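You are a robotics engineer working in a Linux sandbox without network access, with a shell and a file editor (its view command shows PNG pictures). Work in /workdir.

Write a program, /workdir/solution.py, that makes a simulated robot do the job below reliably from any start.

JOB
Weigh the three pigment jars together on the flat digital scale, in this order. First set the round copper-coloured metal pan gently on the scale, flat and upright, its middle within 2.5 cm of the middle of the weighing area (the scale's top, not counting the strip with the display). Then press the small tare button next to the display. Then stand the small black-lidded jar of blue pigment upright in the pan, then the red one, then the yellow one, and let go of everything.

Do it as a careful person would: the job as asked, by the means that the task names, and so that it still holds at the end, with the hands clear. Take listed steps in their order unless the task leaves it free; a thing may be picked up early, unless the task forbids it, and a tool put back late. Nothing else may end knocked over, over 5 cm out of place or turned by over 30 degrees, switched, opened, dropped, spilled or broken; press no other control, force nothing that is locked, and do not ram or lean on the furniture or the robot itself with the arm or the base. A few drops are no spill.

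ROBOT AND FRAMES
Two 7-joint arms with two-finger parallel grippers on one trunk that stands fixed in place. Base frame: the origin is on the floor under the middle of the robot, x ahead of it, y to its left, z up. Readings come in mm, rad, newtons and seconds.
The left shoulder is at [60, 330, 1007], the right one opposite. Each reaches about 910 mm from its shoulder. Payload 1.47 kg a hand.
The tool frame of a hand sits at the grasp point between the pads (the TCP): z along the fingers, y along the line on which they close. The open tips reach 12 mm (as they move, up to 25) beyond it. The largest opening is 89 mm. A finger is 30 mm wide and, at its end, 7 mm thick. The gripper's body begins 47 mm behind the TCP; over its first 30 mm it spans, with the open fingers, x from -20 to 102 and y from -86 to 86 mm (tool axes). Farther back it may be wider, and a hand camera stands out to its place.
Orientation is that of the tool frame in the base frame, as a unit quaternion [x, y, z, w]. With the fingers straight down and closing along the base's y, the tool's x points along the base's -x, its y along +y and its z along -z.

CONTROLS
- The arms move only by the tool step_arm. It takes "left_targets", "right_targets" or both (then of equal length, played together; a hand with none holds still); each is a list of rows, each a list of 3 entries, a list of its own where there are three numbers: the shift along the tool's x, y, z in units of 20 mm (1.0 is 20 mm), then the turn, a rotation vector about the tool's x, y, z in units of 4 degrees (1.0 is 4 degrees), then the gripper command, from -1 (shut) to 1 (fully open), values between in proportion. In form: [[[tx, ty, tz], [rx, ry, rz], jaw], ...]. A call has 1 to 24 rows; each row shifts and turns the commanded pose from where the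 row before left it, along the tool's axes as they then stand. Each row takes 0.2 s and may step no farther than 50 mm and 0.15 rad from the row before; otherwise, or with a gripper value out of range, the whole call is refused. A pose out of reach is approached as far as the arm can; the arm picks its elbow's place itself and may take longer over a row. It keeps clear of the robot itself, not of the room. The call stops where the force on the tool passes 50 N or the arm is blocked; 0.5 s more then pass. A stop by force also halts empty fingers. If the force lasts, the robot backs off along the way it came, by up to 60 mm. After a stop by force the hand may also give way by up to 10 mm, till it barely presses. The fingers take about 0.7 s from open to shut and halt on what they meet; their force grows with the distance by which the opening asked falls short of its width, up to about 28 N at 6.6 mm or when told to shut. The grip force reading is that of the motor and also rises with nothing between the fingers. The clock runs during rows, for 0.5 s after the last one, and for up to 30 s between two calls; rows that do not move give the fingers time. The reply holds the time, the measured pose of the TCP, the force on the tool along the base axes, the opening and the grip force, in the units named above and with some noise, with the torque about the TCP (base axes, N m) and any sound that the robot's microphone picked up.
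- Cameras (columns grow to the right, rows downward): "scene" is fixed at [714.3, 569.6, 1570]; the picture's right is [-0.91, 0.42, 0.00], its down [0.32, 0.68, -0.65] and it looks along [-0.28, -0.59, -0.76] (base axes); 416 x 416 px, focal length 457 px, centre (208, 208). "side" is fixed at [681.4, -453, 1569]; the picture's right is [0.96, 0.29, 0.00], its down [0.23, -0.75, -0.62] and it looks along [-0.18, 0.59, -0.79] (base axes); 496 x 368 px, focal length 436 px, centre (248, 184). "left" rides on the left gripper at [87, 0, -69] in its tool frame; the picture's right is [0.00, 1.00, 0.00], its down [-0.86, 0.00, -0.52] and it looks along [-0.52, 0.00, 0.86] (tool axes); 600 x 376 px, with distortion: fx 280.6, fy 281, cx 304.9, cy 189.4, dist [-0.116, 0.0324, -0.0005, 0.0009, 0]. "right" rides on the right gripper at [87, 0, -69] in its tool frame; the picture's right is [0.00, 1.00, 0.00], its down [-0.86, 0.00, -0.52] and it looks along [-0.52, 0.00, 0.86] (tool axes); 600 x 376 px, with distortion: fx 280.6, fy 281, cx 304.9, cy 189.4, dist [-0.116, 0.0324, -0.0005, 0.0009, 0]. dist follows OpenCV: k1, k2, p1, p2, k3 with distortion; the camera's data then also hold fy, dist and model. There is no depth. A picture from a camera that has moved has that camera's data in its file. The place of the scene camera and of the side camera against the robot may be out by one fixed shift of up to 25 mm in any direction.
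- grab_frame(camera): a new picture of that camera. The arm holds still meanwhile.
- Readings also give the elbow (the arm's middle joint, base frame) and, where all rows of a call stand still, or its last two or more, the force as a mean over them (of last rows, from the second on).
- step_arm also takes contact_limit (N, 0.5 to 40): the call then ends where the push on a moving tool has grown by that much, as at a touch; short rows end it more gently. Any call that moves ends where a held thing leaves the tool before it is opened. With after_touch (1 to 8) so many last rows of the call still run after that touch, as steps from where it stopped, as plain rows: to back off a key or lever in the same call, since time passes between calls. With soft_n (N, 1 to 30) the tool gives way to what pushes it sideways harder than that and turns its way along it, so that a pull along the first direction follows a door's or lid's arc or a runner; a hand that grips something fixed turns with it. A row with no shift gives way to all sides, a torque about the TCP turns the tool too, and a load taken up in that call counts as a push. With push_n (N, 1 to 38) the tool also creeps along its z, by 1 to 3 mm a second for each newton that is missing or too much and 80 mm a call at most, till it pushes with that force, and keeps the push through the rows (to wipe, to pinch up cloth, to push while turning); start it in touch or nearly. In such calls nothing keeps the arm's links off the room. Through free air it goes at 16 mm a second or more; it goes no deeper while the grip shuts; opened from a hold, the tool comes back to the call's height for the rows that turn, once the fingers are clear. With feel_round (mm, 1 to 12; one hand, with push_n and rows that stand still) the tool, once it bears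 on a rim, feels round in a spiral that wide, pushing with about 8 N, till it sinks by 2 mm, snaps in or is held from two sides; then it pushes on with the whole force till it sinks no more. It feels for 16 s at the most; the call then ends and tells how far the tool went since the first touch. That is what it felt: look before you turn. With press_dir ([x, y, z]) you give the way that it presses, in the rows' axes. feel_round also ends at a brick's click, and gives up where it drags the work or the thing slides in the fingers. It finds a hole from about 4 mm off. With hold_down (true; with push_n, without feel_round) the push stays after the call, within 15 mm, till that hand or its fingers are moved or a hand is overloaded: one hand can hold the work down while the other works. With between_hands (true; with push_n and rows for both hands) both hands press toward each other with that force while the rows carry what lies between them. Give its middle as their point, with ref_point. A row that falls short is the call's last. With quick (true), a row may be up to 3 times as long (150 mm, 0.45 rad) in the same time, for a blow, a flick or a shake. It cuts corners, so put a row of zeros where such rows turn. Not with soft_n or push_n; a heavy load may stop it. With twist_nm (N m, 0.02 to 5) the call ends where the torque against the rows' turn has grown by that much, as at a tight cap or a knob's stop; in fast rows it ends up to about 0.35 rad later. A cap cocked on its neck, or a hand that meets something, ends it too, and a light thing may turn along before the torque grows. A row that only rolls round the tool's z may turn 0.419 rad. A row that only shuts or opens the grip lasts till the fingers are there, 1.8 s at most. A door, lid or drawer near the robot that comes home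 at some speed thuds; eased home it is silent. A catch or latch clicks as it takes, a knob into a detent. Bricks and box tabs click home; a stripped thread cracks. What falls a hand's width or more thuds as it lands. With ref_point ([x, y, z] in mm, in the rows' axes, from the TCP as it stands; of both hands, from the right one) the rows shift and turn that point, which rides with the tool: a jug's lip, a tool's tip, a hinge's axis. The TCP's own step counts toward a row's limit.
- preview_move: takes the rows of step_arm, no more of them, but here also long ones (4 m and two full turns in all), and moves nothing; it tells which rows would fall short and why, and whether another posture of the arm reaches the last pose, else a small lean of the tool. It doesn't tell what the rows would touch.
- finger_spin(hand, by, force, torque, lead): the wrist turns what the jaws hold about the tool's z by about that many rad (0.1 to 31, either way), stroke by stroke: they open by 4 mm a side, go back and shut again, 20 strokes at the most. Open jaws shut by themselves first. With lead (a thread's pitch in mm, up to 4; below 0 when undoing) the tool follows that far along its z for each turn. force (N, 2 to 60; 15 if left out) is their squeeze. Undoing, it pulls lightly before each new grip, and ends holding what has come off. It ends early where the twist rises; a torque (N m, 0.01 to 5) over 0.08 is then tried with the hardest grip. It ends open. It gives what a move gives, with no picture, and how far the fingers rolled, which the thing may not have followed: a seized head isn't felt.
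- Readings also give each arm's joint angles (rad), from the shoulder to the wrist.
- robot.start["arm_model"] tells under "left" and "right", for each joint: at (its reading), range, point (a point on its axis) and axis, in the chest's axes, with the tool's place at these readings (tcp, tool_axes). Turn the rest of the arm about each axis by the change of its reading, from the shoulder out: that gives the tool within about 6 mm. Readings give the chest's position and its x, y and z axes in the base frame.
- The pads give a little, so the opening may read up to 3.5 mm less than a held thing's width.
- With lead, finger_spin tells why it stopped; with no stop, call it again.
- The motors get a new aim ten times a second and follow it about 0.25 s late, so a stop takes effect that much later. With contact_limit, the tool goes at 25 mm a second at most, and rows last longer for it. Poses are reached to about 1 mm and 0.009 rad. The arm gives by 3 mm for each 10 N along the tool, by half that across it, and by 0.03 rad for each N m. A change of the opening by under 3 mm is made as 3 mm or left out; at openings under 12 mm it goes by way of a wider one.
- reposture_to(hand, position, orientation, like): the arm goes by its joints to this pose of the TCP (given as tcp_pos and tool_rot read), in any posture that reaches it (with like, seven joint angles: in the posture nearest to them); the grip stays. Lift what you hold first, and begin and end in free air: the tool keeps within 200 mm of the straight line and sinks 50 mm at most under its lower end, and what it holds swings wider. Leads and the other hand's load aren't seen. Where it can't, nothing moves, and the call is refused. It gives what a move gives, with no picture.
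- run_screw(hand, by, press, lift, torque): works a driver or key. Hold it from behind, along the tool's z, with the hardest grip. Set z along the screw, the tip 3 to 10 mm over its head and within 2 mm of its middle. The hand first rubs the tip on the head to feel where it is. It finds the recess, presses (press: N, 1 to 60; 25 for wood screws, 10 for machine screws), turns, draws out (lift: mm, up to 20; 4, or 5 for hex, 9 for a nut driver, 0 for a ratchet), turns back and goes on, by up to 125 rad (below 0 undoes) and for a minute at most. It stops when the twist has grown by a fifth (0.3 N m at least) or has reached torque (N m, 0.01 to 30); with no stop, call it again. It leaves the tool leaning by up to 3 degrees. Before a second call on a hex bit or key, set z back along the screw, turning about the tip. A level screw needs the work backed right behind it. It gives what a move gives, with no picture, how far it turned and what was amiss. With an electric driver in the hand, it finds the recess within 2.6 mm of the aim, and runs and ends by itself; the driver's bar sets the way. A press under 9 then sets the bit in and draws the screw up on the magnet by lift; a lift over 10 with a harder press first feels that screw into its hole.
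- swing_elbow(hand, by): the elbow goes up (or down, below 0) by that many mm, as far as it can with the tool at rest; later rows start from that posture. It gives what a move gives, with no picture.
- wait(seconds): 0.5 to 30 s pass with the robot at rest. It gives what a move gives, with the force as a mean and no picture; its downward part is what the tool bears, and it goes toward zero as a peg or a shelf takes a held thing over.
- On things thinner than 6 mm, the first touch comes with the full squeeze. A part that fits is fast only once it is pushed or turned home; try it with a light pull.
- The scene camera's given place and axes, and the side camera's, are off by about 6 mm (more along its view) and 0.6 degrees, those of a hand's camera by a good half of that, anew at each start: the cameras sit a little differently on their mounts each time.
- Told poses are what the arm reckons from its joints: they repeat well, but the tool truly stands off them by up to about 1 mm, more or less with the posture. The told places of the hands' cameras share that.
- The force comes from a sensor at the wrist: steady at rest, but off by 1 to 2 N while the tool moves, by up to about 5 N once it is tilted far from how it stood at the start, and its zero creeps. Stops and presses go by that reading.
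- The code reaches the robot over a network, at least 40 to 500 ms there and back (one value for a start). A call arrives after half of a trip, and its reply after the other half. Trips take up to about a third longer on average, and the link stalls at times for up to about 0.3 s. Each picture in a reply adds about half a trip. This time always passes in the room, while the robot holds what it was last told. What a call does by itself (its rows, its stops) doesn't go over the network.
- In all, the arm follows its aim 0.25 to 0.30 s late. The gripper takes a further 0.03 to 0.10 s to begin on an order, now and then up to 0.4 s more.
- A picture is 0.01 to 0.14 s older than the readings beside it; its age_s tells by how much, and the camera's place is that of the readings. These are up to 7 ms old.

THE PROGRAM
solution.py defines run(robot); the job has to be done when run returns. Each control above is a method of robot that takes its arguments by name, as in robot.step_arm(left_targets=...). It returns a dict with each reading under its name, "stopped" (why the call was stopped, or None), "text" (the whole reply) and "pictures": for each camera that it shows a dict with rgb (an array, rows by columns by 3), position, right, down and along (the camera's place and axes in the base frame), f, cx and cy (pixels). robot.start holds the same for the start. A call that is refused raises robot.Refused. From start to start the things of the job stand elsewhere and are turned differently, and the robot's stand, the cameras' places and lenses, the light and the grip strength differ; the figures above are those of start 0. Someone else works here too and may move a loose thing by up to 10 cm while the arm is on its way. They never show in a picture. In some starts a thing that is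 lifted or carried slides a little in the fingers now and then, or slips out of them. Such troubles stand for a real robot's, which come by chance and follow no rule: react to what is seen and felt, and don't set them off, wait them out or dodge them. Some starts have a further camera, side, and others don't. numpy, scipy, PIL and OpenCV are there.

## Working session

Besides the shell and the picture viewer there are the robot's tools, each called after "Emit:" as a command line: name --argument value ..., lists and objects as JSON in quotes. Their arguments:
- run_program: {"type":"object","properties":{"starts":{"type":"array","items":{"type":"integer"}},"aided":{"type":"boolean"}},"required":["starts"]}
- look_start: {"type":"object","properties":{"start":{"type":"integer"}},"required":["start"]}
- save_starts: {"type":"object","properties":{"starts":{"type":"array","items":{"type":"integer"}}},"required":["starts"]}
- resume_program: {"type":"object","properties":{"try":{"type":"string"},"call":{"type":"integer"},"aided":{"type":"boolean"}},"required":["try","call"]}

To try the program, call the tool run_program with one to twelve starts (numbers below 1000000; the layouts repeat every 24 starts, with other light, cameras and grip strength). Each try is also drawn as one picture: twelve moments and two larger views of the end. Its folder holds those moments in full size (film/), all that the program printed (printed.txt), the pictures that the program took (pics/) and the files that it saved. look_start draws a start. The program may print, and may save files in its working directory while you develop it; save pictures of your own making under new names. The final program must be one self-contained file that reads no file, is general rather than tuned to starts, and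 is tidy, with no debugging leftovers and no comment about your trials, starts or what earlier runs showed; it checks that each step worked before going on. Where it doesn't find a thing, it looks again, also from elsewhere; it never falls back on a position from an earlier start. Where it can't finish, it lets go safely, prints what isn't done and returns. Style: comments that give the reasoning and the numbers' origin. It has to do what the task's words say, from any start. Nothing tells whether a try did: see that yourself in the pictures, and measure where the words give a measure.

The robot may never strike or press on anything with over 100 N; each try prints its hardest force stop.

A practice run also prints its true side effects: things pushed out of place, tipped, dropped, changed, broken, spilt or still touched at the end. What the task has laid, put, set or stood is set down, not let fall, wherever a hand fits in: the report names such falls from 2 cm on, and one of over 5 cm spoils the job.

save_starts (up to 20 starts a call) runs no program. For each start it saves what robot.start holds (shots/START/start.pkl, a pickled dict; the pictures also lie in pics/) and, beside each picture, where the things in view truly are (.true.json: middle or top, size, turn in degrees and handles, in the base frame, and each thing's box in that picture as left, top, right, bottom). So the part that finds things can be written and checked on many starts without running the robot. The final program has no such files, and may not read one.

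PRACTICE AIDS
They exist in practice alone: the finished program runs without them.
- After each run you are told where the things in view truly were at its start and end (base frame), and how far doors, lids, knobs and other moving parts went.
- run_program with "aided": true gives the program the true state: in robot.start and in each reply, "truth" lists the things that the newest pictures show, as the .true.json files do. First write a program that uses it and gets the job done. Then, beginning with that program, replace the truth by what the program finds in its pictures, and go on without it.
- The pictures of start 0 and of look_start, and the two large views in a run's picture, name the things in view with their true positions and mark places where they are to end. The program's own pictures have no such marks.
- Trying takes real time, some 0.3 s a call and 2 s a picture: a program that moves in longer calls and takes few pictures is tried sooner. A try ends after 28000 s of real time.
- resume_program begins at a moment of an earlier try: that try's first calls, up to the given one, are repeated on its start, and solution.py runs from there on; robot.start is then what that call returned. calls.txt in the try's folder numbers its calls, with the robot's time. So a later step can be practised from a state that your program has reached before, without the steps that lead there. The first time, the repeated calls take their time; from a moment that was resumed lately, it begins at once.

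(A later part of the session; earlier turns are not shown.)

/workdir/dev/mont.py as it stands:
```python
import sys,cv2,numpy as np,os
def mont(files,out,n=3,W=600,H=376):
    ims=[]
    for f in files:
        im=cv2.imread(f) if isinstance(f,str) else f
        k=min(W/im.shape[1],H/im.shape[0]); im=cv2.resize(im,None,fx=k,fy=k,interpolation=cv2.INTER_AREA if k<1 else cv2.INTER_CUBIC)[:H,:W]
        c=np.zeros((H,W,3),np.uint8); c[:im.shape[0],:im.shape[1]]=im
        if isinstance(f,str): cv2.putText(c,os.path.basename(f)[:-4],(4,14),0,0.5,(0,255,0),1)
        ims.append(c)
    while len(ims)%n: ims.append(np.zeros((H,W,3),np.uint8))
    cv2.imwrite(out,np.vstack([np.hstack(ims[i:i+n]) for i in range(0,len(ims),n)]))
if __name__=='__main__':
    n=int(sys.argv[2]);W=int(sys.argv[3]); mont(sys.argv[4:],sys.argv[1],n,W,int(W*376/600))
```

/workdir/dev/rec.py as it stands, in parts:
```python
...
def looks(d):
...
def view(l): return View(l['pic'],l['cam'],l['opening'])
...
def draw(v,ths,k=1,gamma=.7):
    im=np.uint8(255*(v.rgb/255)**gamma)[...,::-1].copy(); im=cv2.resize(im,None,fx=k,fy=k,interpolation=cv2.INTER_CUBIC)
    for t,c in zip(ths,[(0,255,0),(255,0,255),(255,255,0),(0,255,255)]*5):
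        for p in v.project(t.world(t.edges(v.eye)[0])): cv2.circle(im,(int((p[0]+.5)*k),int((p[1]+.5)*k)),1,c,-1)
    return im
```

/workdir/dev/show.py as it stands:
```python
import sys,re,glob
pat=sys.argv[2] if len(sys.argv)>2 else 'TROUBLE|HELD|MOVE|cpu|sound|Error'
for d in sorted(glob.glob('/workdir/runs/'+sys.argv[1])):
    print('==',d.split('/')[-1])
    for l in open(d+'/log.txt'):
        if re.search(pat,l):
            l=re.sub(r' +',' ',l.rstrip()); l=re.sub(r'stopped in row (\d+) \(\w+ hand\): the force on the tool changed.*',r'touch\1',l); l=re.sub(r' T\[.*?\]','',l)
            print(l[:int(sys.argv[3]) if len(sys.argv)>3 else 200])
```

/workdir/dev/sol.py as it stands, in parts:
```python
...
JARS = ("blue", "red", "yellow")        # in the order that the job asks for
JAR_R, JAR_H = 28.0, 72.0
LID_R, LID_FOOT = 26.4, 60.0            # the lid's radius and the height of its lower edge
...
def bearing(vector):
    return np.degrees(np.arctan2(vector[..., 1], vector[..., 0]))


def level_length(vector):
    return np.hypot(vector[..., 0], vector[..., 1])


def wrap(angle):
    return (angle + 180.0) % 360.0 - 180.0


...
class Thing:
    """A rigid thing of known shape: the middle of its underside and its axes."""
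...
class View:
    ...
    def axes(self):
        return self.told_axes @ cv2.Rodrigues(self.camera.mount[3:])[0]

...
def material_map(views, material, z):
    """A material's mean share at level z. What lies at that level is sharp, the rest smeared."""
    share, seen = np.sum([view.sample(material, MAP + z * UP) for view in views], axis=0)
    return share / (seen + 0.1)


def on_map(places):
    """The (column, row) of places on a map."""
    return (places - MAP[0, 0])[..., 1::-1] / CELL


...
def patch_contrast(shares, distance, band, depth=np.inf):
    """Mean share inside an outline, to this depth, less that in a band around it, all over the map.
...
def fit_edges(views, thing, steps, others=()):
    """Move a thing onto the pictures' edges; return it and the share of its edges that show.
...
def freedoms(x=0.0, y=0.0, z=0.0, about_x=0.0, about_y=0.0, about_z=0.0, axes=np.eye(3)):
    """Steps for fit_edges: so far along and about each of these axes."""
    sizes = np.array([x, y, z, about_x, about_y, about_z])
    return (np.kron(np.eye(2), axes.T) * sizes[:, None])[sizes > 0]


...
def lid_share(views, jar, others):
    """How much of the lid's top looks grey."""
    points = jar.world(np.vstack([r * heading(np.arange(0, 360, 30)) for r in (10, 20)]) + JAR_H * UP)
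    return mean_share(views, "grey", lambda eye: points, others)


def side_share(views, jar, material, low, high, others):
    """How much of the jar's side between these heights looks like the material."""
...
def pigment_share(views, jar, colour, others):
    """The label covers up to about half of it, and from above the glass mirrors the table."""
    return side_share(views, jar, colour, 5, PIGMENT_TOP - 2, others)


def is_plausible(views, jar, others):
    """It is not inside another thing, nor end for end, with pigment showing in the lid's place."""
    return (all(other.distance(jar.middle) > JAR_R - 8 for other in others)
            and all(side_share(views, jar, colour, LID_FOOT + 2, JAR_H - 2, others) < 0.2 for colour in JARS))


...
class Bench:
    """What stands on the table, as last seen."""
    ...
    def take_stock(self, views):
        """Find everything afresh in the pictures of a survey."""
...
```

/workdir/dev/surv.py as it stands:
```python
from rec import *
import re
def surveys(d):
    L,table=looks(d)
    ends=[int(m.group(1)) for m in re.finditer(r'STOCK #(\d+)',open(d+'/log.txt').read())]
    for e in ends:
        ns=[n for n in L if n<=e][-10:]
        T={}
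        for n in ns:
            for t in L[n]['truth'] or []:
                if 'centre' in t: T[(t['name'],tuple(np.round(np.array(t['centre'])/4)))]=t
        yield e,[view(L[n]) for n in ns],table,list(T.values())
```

View /workdir/runs/016_start109/film.png

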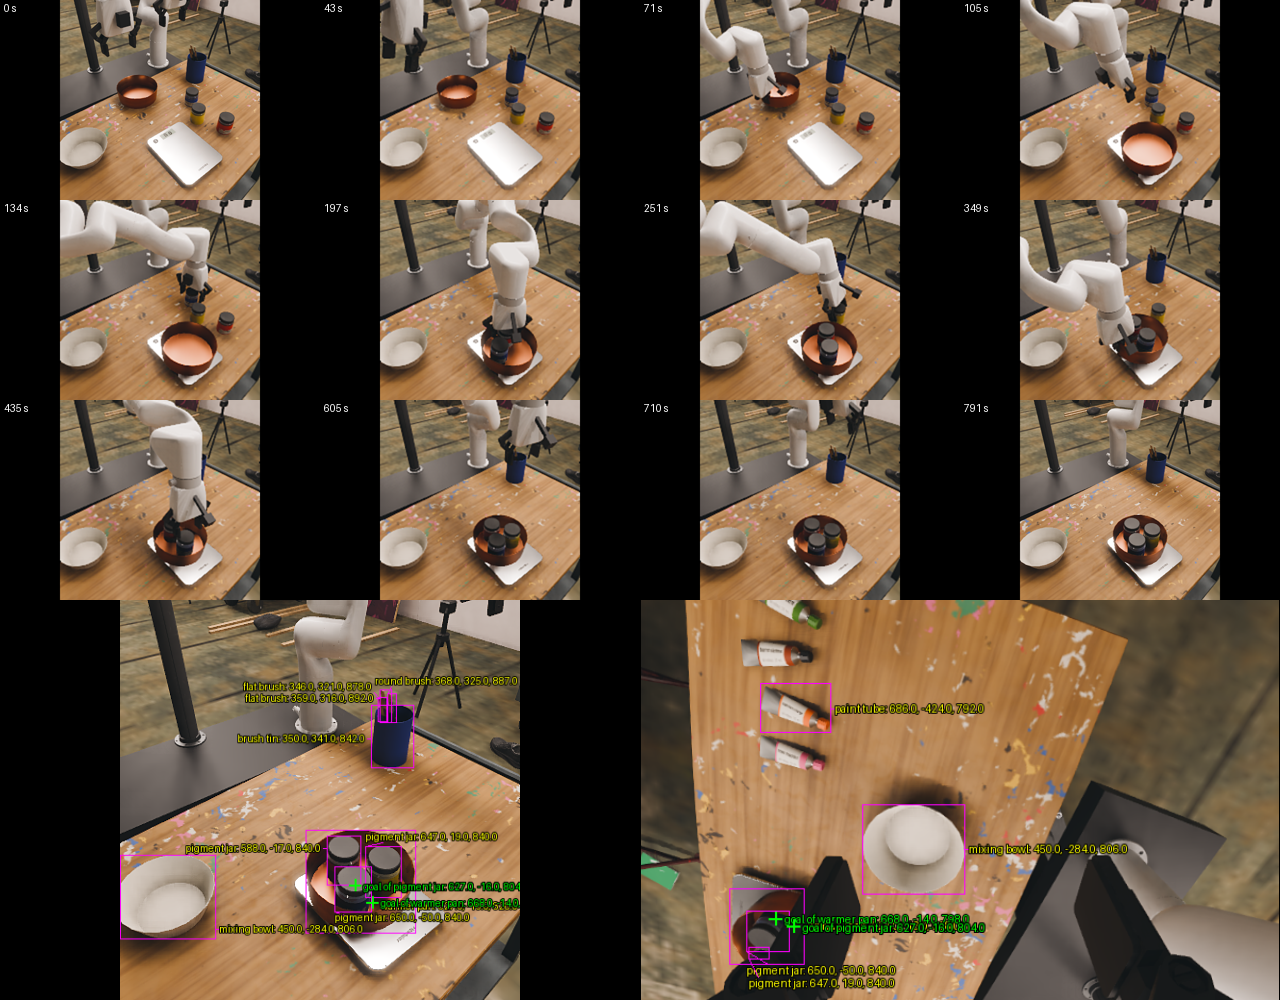

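```bash
cd /workdir/dev; python3 show.py '016_start109' 'MOVE (blue|red|yel)|FIT (blue|red|pan)' 135 | sed -n 6,24p; cat > t12.py <<'E'
from rec import *
L,table=looks('/workdir/runs/016_start109')
ns=[n for n in L if 75<n<=120]; print(ns)
mont([cv2.putText(draw(view(L[n]),[],1,.8),str(n),(5,20),0,.7,(0,255,0),2) for n in ns][-9:],'a.png',3,500,313)
E
python3 t12.py
```

```text
 FIT pan n2 #61 sup 0.92 at [669.3 -17.3 797.3] shift [ 2.6 -0.9 0. ] lean 0.0
 FIT pan n2 #70 sup 0.93 at [669.1 -17.6 797.3] shift [-0.2 -0.3 0. ] lean 0.0
 MOVE blue cost 1.11 right grasp [480.1 189.3 829.3 100. 0. 0. ] spot [667.1 -58.5 803.3]
 FIT blue n2 #73 sup 0.89 at [478.8 189.3 779.3] shift [-1.4 -0. 0. ] lean 0.0
 FIT blue n2 #75 sup 0.80 at [479. 188.4 779.3] shift [ 0.3 -0.9 0. ] lean 0.0
 FIT pan n2 #82 sup 0.81 at [669. -14.4 797.3] shift [-0.2 3.2 0. ] lean 0.0
 FIT blue n2 #88 sup 0.85 at [667.1 -53.4 803.3] shift [0.1 1.9 0. ] lean 0.0
 MOVE red cost 0.66 left grasp [668.1 179.1 829.3 -30. 0. 0. ] spot [634.4 7.7 803.3]
 FIT red n2 #93 sup 0.88 at [668. 178.2 779.3] shift [-0.2 -0.9 0. ] lean 0.0
 FIT red n2 #95 sup 0.73 at [668.3 178.1 779.3] shift [ 0.3 -0.1 0. ] lean 0.0
 FIT pan n2 #101 sup 0.95 at [669.8 -16.5 797.3] shift [ 0.9 -2.1 0. ] lean 0.0
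 FIT red n2 #107 sup 0.89 at [635.2 5.1 803.3] shift [-0.1 -0.4 0. ] lean 0.0
 MOVE yellow cost 1.29 right grasp [568.7 135. 829.3 20. 20. 0. ] spot [704.5 5.3 803.3]
 FIT pan n2 #120 sup 0.63 at [667.6 -15.8 797.3] shift [-2.3 0.7 0. ] lean 0.0
 FIT pan n2 #177 sup 0.82 at [668.2 -15.1 797.3] shift [-0.9 0.9 0. ] lean 0.0
 FIT pan n2 #179 sup 0.82 at [667.8 -14.4 797.3] shift [-0.4 0.8 0. ] lean 0.0
 FIT pan n4 #191 sup 0.68 at [635.6 -16.2 816.3] shift [ 1.6 -0.6 -3.8] lean 4.0
 FIT pan n2 #197 sup 0.91 at [624.8 -14.7 797.3] shift [-7.5 -0. 0. ] lean 0.0
 MOVE blue cost 1.16 left grasp [657.2 -17.8 853.3 -10. 10. 0. ] spot [650.4 -49. 803.3]
[82, 88, 93, 95, 101, 107, 112, 114, 120]
```

View /workdir/dev/a.png

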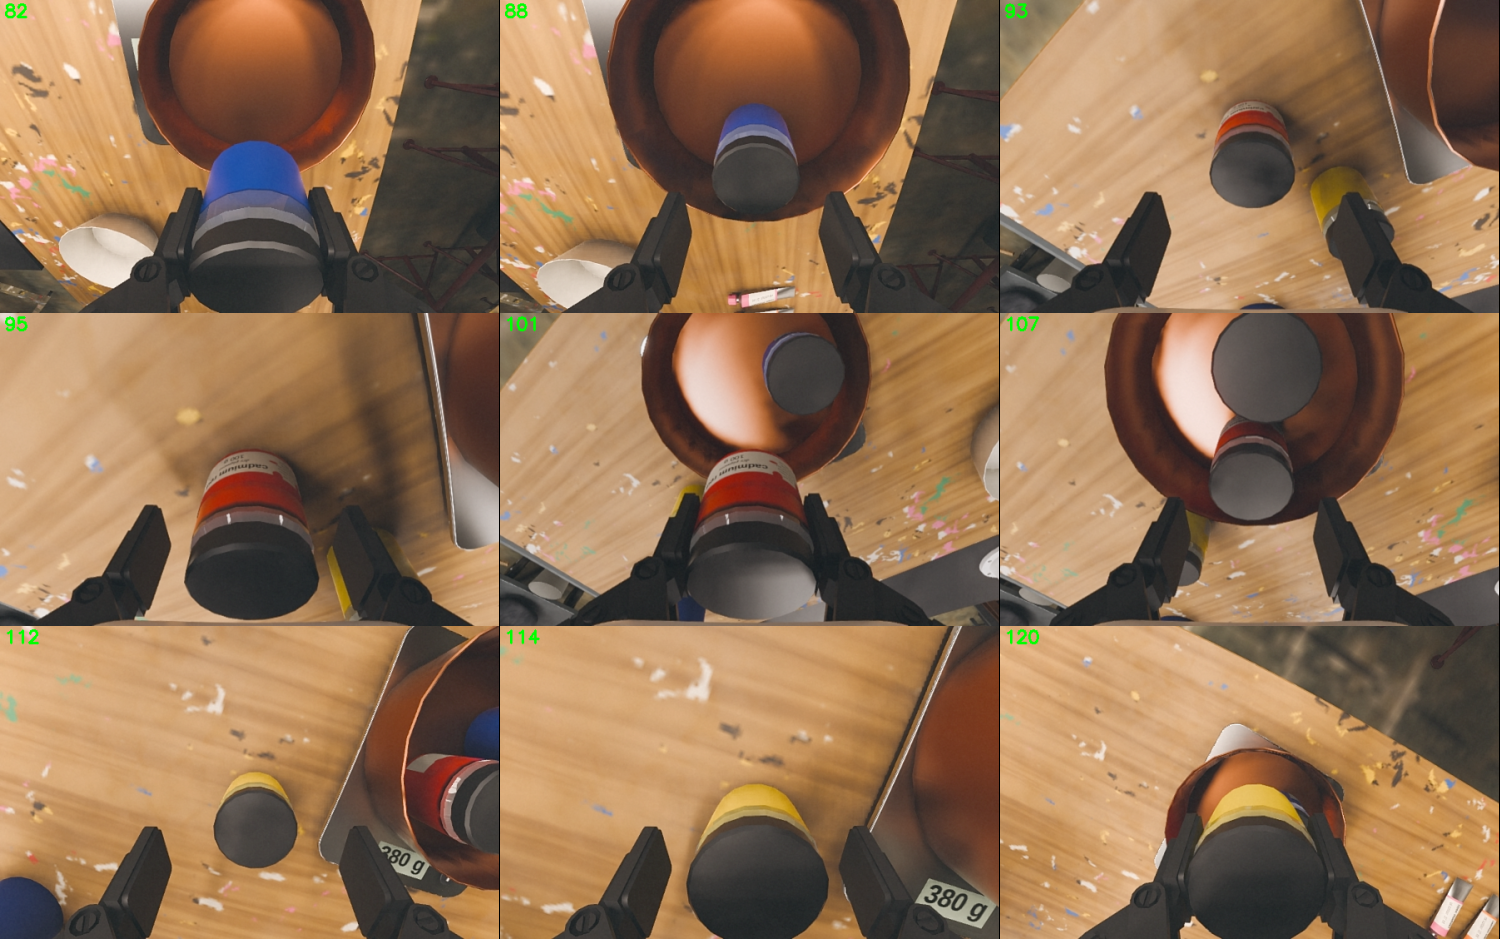

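```bash
cd /workdir/dev; python3 show.py '016_start106' 'TROUBLE|MOVE|FIT blue|STOCK|^   (blue|tin)' 135 | head -50; cat > t12.py <<'E'
from surv import *
S=list(surveys('/workdir/runs/016_start106'))
e,V,table,T=S[0]
mont([draw(v,[Thing('blue',[459,-28,780])],1,.8) for v in V][:9],'a.png',3,500,313)
E
python3 t12.py
```

```text
== 016_start106
 STOCK #24 table 780.0 brushes 12
 tin [366.5 103.8 780. ] lean 0
 MOVE pan cost 0.41 right grasp [ 349.4 -139.7 822. -0. 0. -8. ] spot [ 684.5 -249.3 798. ]
 TROUBLE the blue jar is not to be seen
 STOCK #91 table 780.0 brushes 12
 tin [366.2 103.7 780. ] lean 0
 blue [458.6 -26.5 780. ] lean 0
 MOVE blue cost 1.55 right grasp [458.6 -26.5 830. 90. 10. 0. ] spot [ 728.2 -241.8 804. ]
 FIT blue n2 #95 sup 0.82 at [459.3 -27.7 780. ] shift [ 0.6 -1.1 0. ] lean 0.0
 FIT blue n2 #98 sup 0.13 at [456.5 -30.9 780. ] shift [-2.7 -3.2 0. ] lean 0.0
 TROUBLE the blue jar is not where it was expected
 STOCK #120 table 780.0 brushes 8
 tin [365.9 103.9 780. ] lean 0
 blue [429.3 14.4 780. ] lean 0
 MOVE none
 TROUBLE no hand can take the blue jar where it has to go
 STOCK #140 table 780.0 brushes 23
 tin [365.8 103.4 780. ] lean 0
 blue [428.4 12.6 780. ] lean 0
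 MOVE none
 TROUBLE no hand can take the blue jar where it has to go
 STOCK #160 table 780.0 brushes 15
 tin [366.4 103.7 780. ] lean 0
 blue [429.3 12.7 780. ] lean 0
 MOVE none
 TROUBLE no hand can take the blue jar where it has to go
 STOCK #180 table 780.0 brushes 10
 tin [366.1 103.4 780. ] lean 0
 blue [428.6 12.5 780. ] lean 0
 MOVE none
 TROUBLE no hand can take the blue jar where it has to go
 STOCK #200 table 780.0 brushes 16
 tin [366.2 103.6 780. ] lean 0
 TROUBLE the blue jar is not to be seen
 STOCK #220 table 780.0 brushes 8
 tin [366.1 103.8 780. ] lean 0
 blue [428.7 13.7 780. ] lean 0
```

View /workdir/dev/a.png

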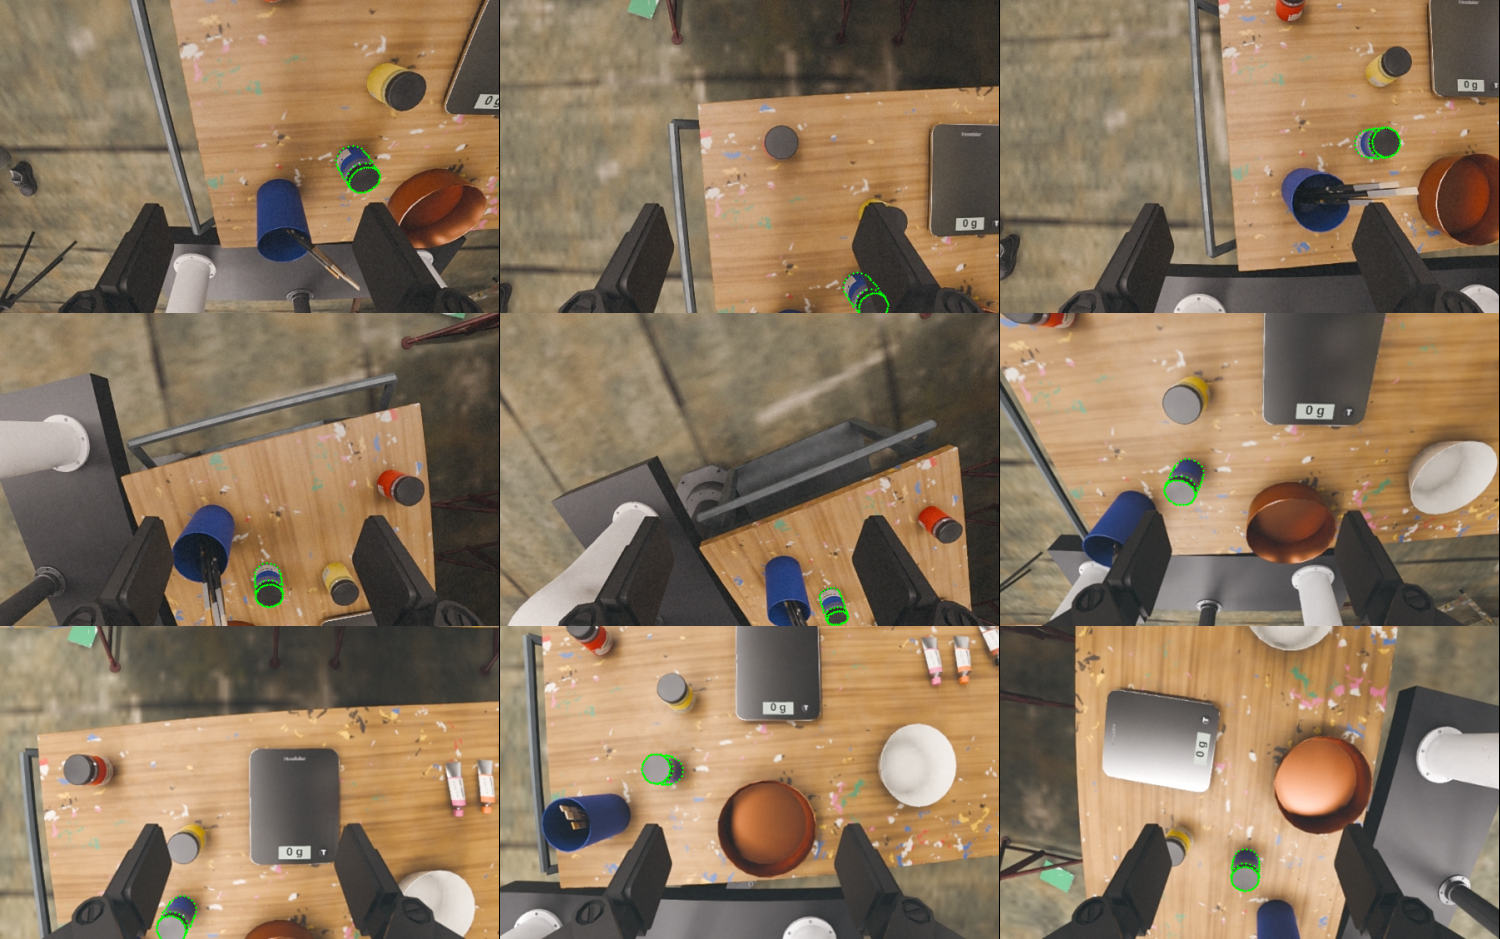

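```bash
cd /workdir/dev; cat > t12.py <<'E'
from surv import *
import sol
B=None
for k,(e,V,table,T) in enumerate(surveys('/workdir/runs/016_start106')):
    B=B or Bench(V); B.take_stock(V)
    print(e,'brush yaws',[int(round(wrap(bearing(b.axes[:,2])))) for b in B.clutter if b.kind=='brush'])
    if 'blue' not in B.things:
        p=[459,-28,B.table] if k<2 else [428,12,B.table]
        scr=[B['pan']]+B.clutter[:1]
        j,s=fit_edges(V,Thing('blue',p),freedoms(4,4,1),scr)
        g=material_map(V,'grey',B.table+72)**3; c=np.int32(on_map(np.array(p)))
        pc=patch_contrast(g,lambda p: level_length(p)-LID_R,12)
        print('  sup',s,'lid',lid_share(V,j,scr),'plaus',is_plausible(V,j,scr),[round(side_share(V,j,c_,LID_FOOT+2,JAR_H-2,scr),2) for c_ in JARS],'disc',pc[c[1]-2:c[1]+3,c[0]-2:c[0]+3].max(),'pig',pigment_share(V,j,'blue',scr))
E
python3 t12.py; python3 show.py '016_start108' 'TROUBLE|MOVE blue|MOVE no|STOCK|^   (blue|tin)' 135
```

```text
== 016_start108
 STOCK #24 table 779.7 brushes 4
 tin [422.3 204.4 779.7] lean 0
 blue [340.2 72.5 779.7] lean 0
 MOVE blue cost 1.27 right grasp [340.2 72.5 829.7 0. 20. 0. ] spot [ 781.5 -142.3 803.7]
 TROUBLE the blue jar is not where it was expected
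 STOCK #91 table 779.7 brushes 8
 tin [421.9 204.5 779.7] lean 0
 blue [364.2 121.9 779.7] lean 0
 MOVE none
 TROUBLE no hand can take the blue jar where it has to go
 STOCK #111 table 779.7 brushes 9
 tin [421.8 204.4 779.7] lean 0
 blue [364.2 122. 779.7] lean 0
 MOVE blue cost 5.89 right grasp [364.2 122. 829.7 0. 60. 0. ] spot [432. -37. 779.7]
 MOVE blue cost 1.39 right grasp [434. -36.8 829.7 -40. 10. 0. ] spot [ 712.1 -122.5 803.7]Traceback (most recent call last):
  File "/workdir/dev/t12.py", line 5, in <module>
    B=B or Bench(V); B.take_stock(V)
                     ~~~~~~~~~~~~^^^
  File "/workdir/dev/sol.py", line 1021, in take_stock
    self.clutter += find_bowl(views, self.table, self["scale"])
                                                 ~~~~^^^^^^^^^
  File "/workdir/dev/sol.py", line 957, in __getitem__
    raise Trouble(f"the {called(kind)} is not to be seen")
sol.Trouble: the scale is not to be seen
```

```bash
cd /workdir/dev; ls; wc -l parts/*; cat parts/1_things.py
```

```text
a.png
b.png
build.py
cal0.py
cal005.pkl
common.py
disp.pkl
ed.py
explib.py
kin.py
lay.py
m_left0.png
m_left1.png
m_right0.png
m_right1.png
m_scene0.png
m_scene1.png
mont.py
parts
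parts_010
rec.py
sab1.py
sab2.py
shape.py
show.py
sol.py
surv.py
t1.py
t10.py
t11.py
t12.py
t13.py
t2.py
t3.py
t4.py
t5.py
t6.py
t7.py
t8.py
t9.py
tail.py
  185 parts/1_things.py
  465 parts/2_vision.py
  282 parts/3_arm.py
  299 parts/4_plan.py
  317 parts/5_job.py
 1548 total
"""Weigh three pigment jars: pan onto the scale, tare, then the blue, red and yellow jar.

Only the hand cameras are used: they come close, and they can be calibrated on the spot.
Every place, the table's height too, is measured anew in each run; only the things' shapes
are known beforehand. Lengths are in mm, angles in degrees, forces in N, in the base frame.
"""
from collections import Counter, namedtuple
from copy import copy
from functools import partial
from itertools import combinations, product

import cv2
import numpy as np
from scipy.ndimage import gaussian_filter1d, maximum_filter
from scipy.optimize import least_squares, linear_sum_assignment
from scipy.spatial.transform import Rotation

UP = np.array([0.0, 0.0, 1.0])

# ---------------------------------------------------------------------------------------
# The things. Outer sizes are the items' own; the details are read off rectified close-ups.
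# ---------------------------------------------------------------------------------------
JARS = ("blue", "red", "yellow")        # in the order that the job asks for
JAR_R, JAR_H = 28.0, 72.0
LID_R, LID_FOOT = 26.4, 60.0            # the lid's radius and the height of its lower edge
SHOULDER, PIGMENT_TOP = 50.0, 42.0      # heights of the glass's full width and of the powder
PAN_R, PAN_H = 90.0, 60.0
PAN_FLOOR = 6.0                         # height of the inner floor
PAN_INNER_R = 84.0                      # the wall tapers; this is at the fingertips' depth
SCALE_HALF = np.array([110.0, 85.0])    # its x runs from the display to the far end
SCALE_H, SCALE_CORNER = 18.0, 18.0
WEIGHING_MIDDLE = np.array([18.0, 0.0, SCALE_H])
DISPLAY, DISPLAY_HALF = np.array([-86.0, 0.0, SCALE_H]), np.array([12.3, 30.2])
BUTTON, BUTTON_R = np.array([-86.0, -55.0, SCALE_H + 2.0]), 8.0
TIN_R, TIN_H = 45.0, 125.0
BRUSH_LEAN = 30.0                       # a brush that lies across the tin leans this much
ROUND = {"pan": (PAN_R, PAN_H), "bowl": (80.0, 51.0), "tin": (TIN_R, TIN_H),
         "brush": (16.0, 120.0),        # the part above the tin, stout enough for a bunch
         **{colour: (JAR_R, JAR_H) for colour in JARS}}


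class Trouble(Exception):
    """A step did not work out; the text says what was seen or felt."""


def heading(angle):
    """Level unit vector(s) at this angle from the x axis."""
    a = np.radians(angle)
    return np.stack([np.cos(a), np.sin(a), np.zeros_like(a)], -1)


def bearing(vector):
    return np.degrees(np.arctan2(vector[..., 1], vector[..., 0]))


def level_length(vector):
    return np.hypot(vector[..., 0], vector[..., 1])


def wrap(angle):
    return (angle + 180.0) % 360.0 - 180.0


def ramp(value, low, high):
    """0 up to low, 1 from high on, and straight in between."""
    return np.clip((value - low) / (high - low), 0.0, 1.0)


def turned(yaw, pitch=0.0):
    return Rotation.from_euler("ZY", [yaw, pitch], degrees=True).as_matrix()


def corner_distance(a, b):
    """Signed distance to a solid, from the signed distances to two of its square faces."""
    return np.hypot(np.maximum(a, 0), np.maximum(b, 0)) + np.minimum(np.maximum(a, b), 0)


class Thing:
    """A rigid thing of known shape: the middle of its underside and its axes."""

    def __init__(self, kind, foot, axes=None):
        self.kind = kind
        self.foot = np.array(foot, float)
        self.axes = np.eye(3) if axes is None else axes

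    def world(self, points):
        return self.foot + np.asarray(points) @ self.axes.T

    def local(self, points):
        return (points - self.foot) @ self.axes

    @property
    def height(self):
        return SCALE_H if self.kind == "scale" else ROUND[self.kind][1]

    @property
    def middle(self):
        return self.world(UP * self.height / 2)

    @property
    def lean(self):
        return np.degrees(np.arccos(np.clip(self.axes[2, 2], -1, 1)))

    def moved(self, step):
        """Shifted by step[:3] and turned about its middle by the rotation vector step[3:]."""
        axes = Rotation.from_rotvec(step[3:], degrees=True).as_matrix() @ self.axes
        return Thing(self.kind, self.middle + step[:3] - axes[:, 2] * self.height / 2, axes)

    def distance(self, points):
        """From the points to its surface, below zero inside."""
        p = self.local(points)
        above = np.abs(p[..., 2] - self.height / 2) - self.height / 2
        if self.kind == "scale":
            beside = np.abs(p[..., :2]) - SCALE_HALF
            return corner_distance(corner_distance(beside[..., 0], beside[..., 1]), above)
        radius = level_length(p)
        beside = radius - ROUND[self.kind][0]
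        if self.kind == "pan":
            wall = corner_distance(np.maximum(beside, PAN_INNER_R - radius), above)
            return np.minimum(wall, corner_distance(beside, p[..., 2] - PAN_FLOOR))
        return corner_distance(beside, above)

    def edges(self, eye):
        """Points and directions (own axes) along the edges that show from the eye."""
        if self.kind == "scale":
            parts = [rectangle(UP * SCALE_H, SCALE_HALF - 1, SCALE_CORNER, 16),
                     rectangle(DISPLAY, DISPLAY_HALF, 2, 10),
                     circle(BUTTON, BUTTON_R, np.arange(0, 360, 30))]
        elif self.kind in JARS:
            parts = jar_edges(self.local(eye))
        else:   # The rims are thin and many-sided; they show 1 mm inside the outer size.
            parts = [circle(UP * self.height, ROUND[self.kind][0] - 1, np.arange(0, 360, 2.5))]
        if self.kind == "tin":
            parts += flanks(self.local(eye), TIN_R, np.linspace(5, TIN_H, 25))
        return tuple(np.vstack(part) for part in zip(*parts))


def circle(middle, radius, angles):
    return middle + radius * heading(angles), heading(angles + 90.0)


def rectangle(middle, half, corner, count):
    """Points and directions along a level rectangle's sides, leaving out the corners."""
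    points, directions = [], []
    for side in range(4):
        out, along = heading(90.0 * side), heading(90.0 * side + 90)
        steps = np.linspace(-1, 1, count)[:, None] * (half[1 - side % 2] - corner)
        points.append(middle + out * half[side % 2] + steps * along)
        directions.append(np.tile(along, (count, 1)))
    return np.vstack(points), np.vstack(directions)


def facing_angles(eye, radius, shares):
    """Angles round a cylinder on the side that faces the eye; shares of +-1 are its outline."""
    if level_length(eye) < 1.3 * radius:        # seen end on, the side is too thin to use
        return np.zeros(0)
    return bearing(eye) + np.degrees(np.arccos(radius / level_length(eye))) * np.asarray(shares)


def flanks(eye, radius, heights):
    """The two straight edges of a cylinder's outline."""
    return [(radius * out + heights[:, None] * UP, np.tile(UP, (len(heights), 1)))
            for out in heading(facing_angles(eye, radius, [-1, 1]))]


def jar_edges(eye):
    """The lid's top and the glass's foot are rounded off, so they show 0.7 mm smaller."""
    whole, near = np.arange(0, 360, 8), facing_angles(eye, JAR_R, np.linspace(-0.9, 0.9, 9))
    return [circle(UP * (JAR_H - 0.5), LID_R - 0.7, whole if eye[2] > JAR_H else near),
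            circle(UP * LID_FOOT, LID_R, near),
            circle(UP * 2.5, JAR_R - 0.7, whole if eye[2] < 0 else near),
            *flanks(eye, LID_R, np.linspace(LID_FOOT + 1, JAR_H - 2, 3)),
            *flanks(eye, JAR_R, np.linspace(6, SHOULDER - 4, 7))]


def unhidden(points, eye, others):
    """Whether the eye sees each point past the other things; steps are under a wall's width."""
    towards = (eye - points) / np.linalg.norm(eye - points, axis=-1, keepdims=True)
    line = points[..., None, :] + np.arange(3.0, 130.0, 5.0)[:, None] * towards[..., None, :]
    free = np.ones(points.shape[:-1], bool)
    for other in others:
        free &= other.distance(line).min(axis=-1) > 0
    return free
```

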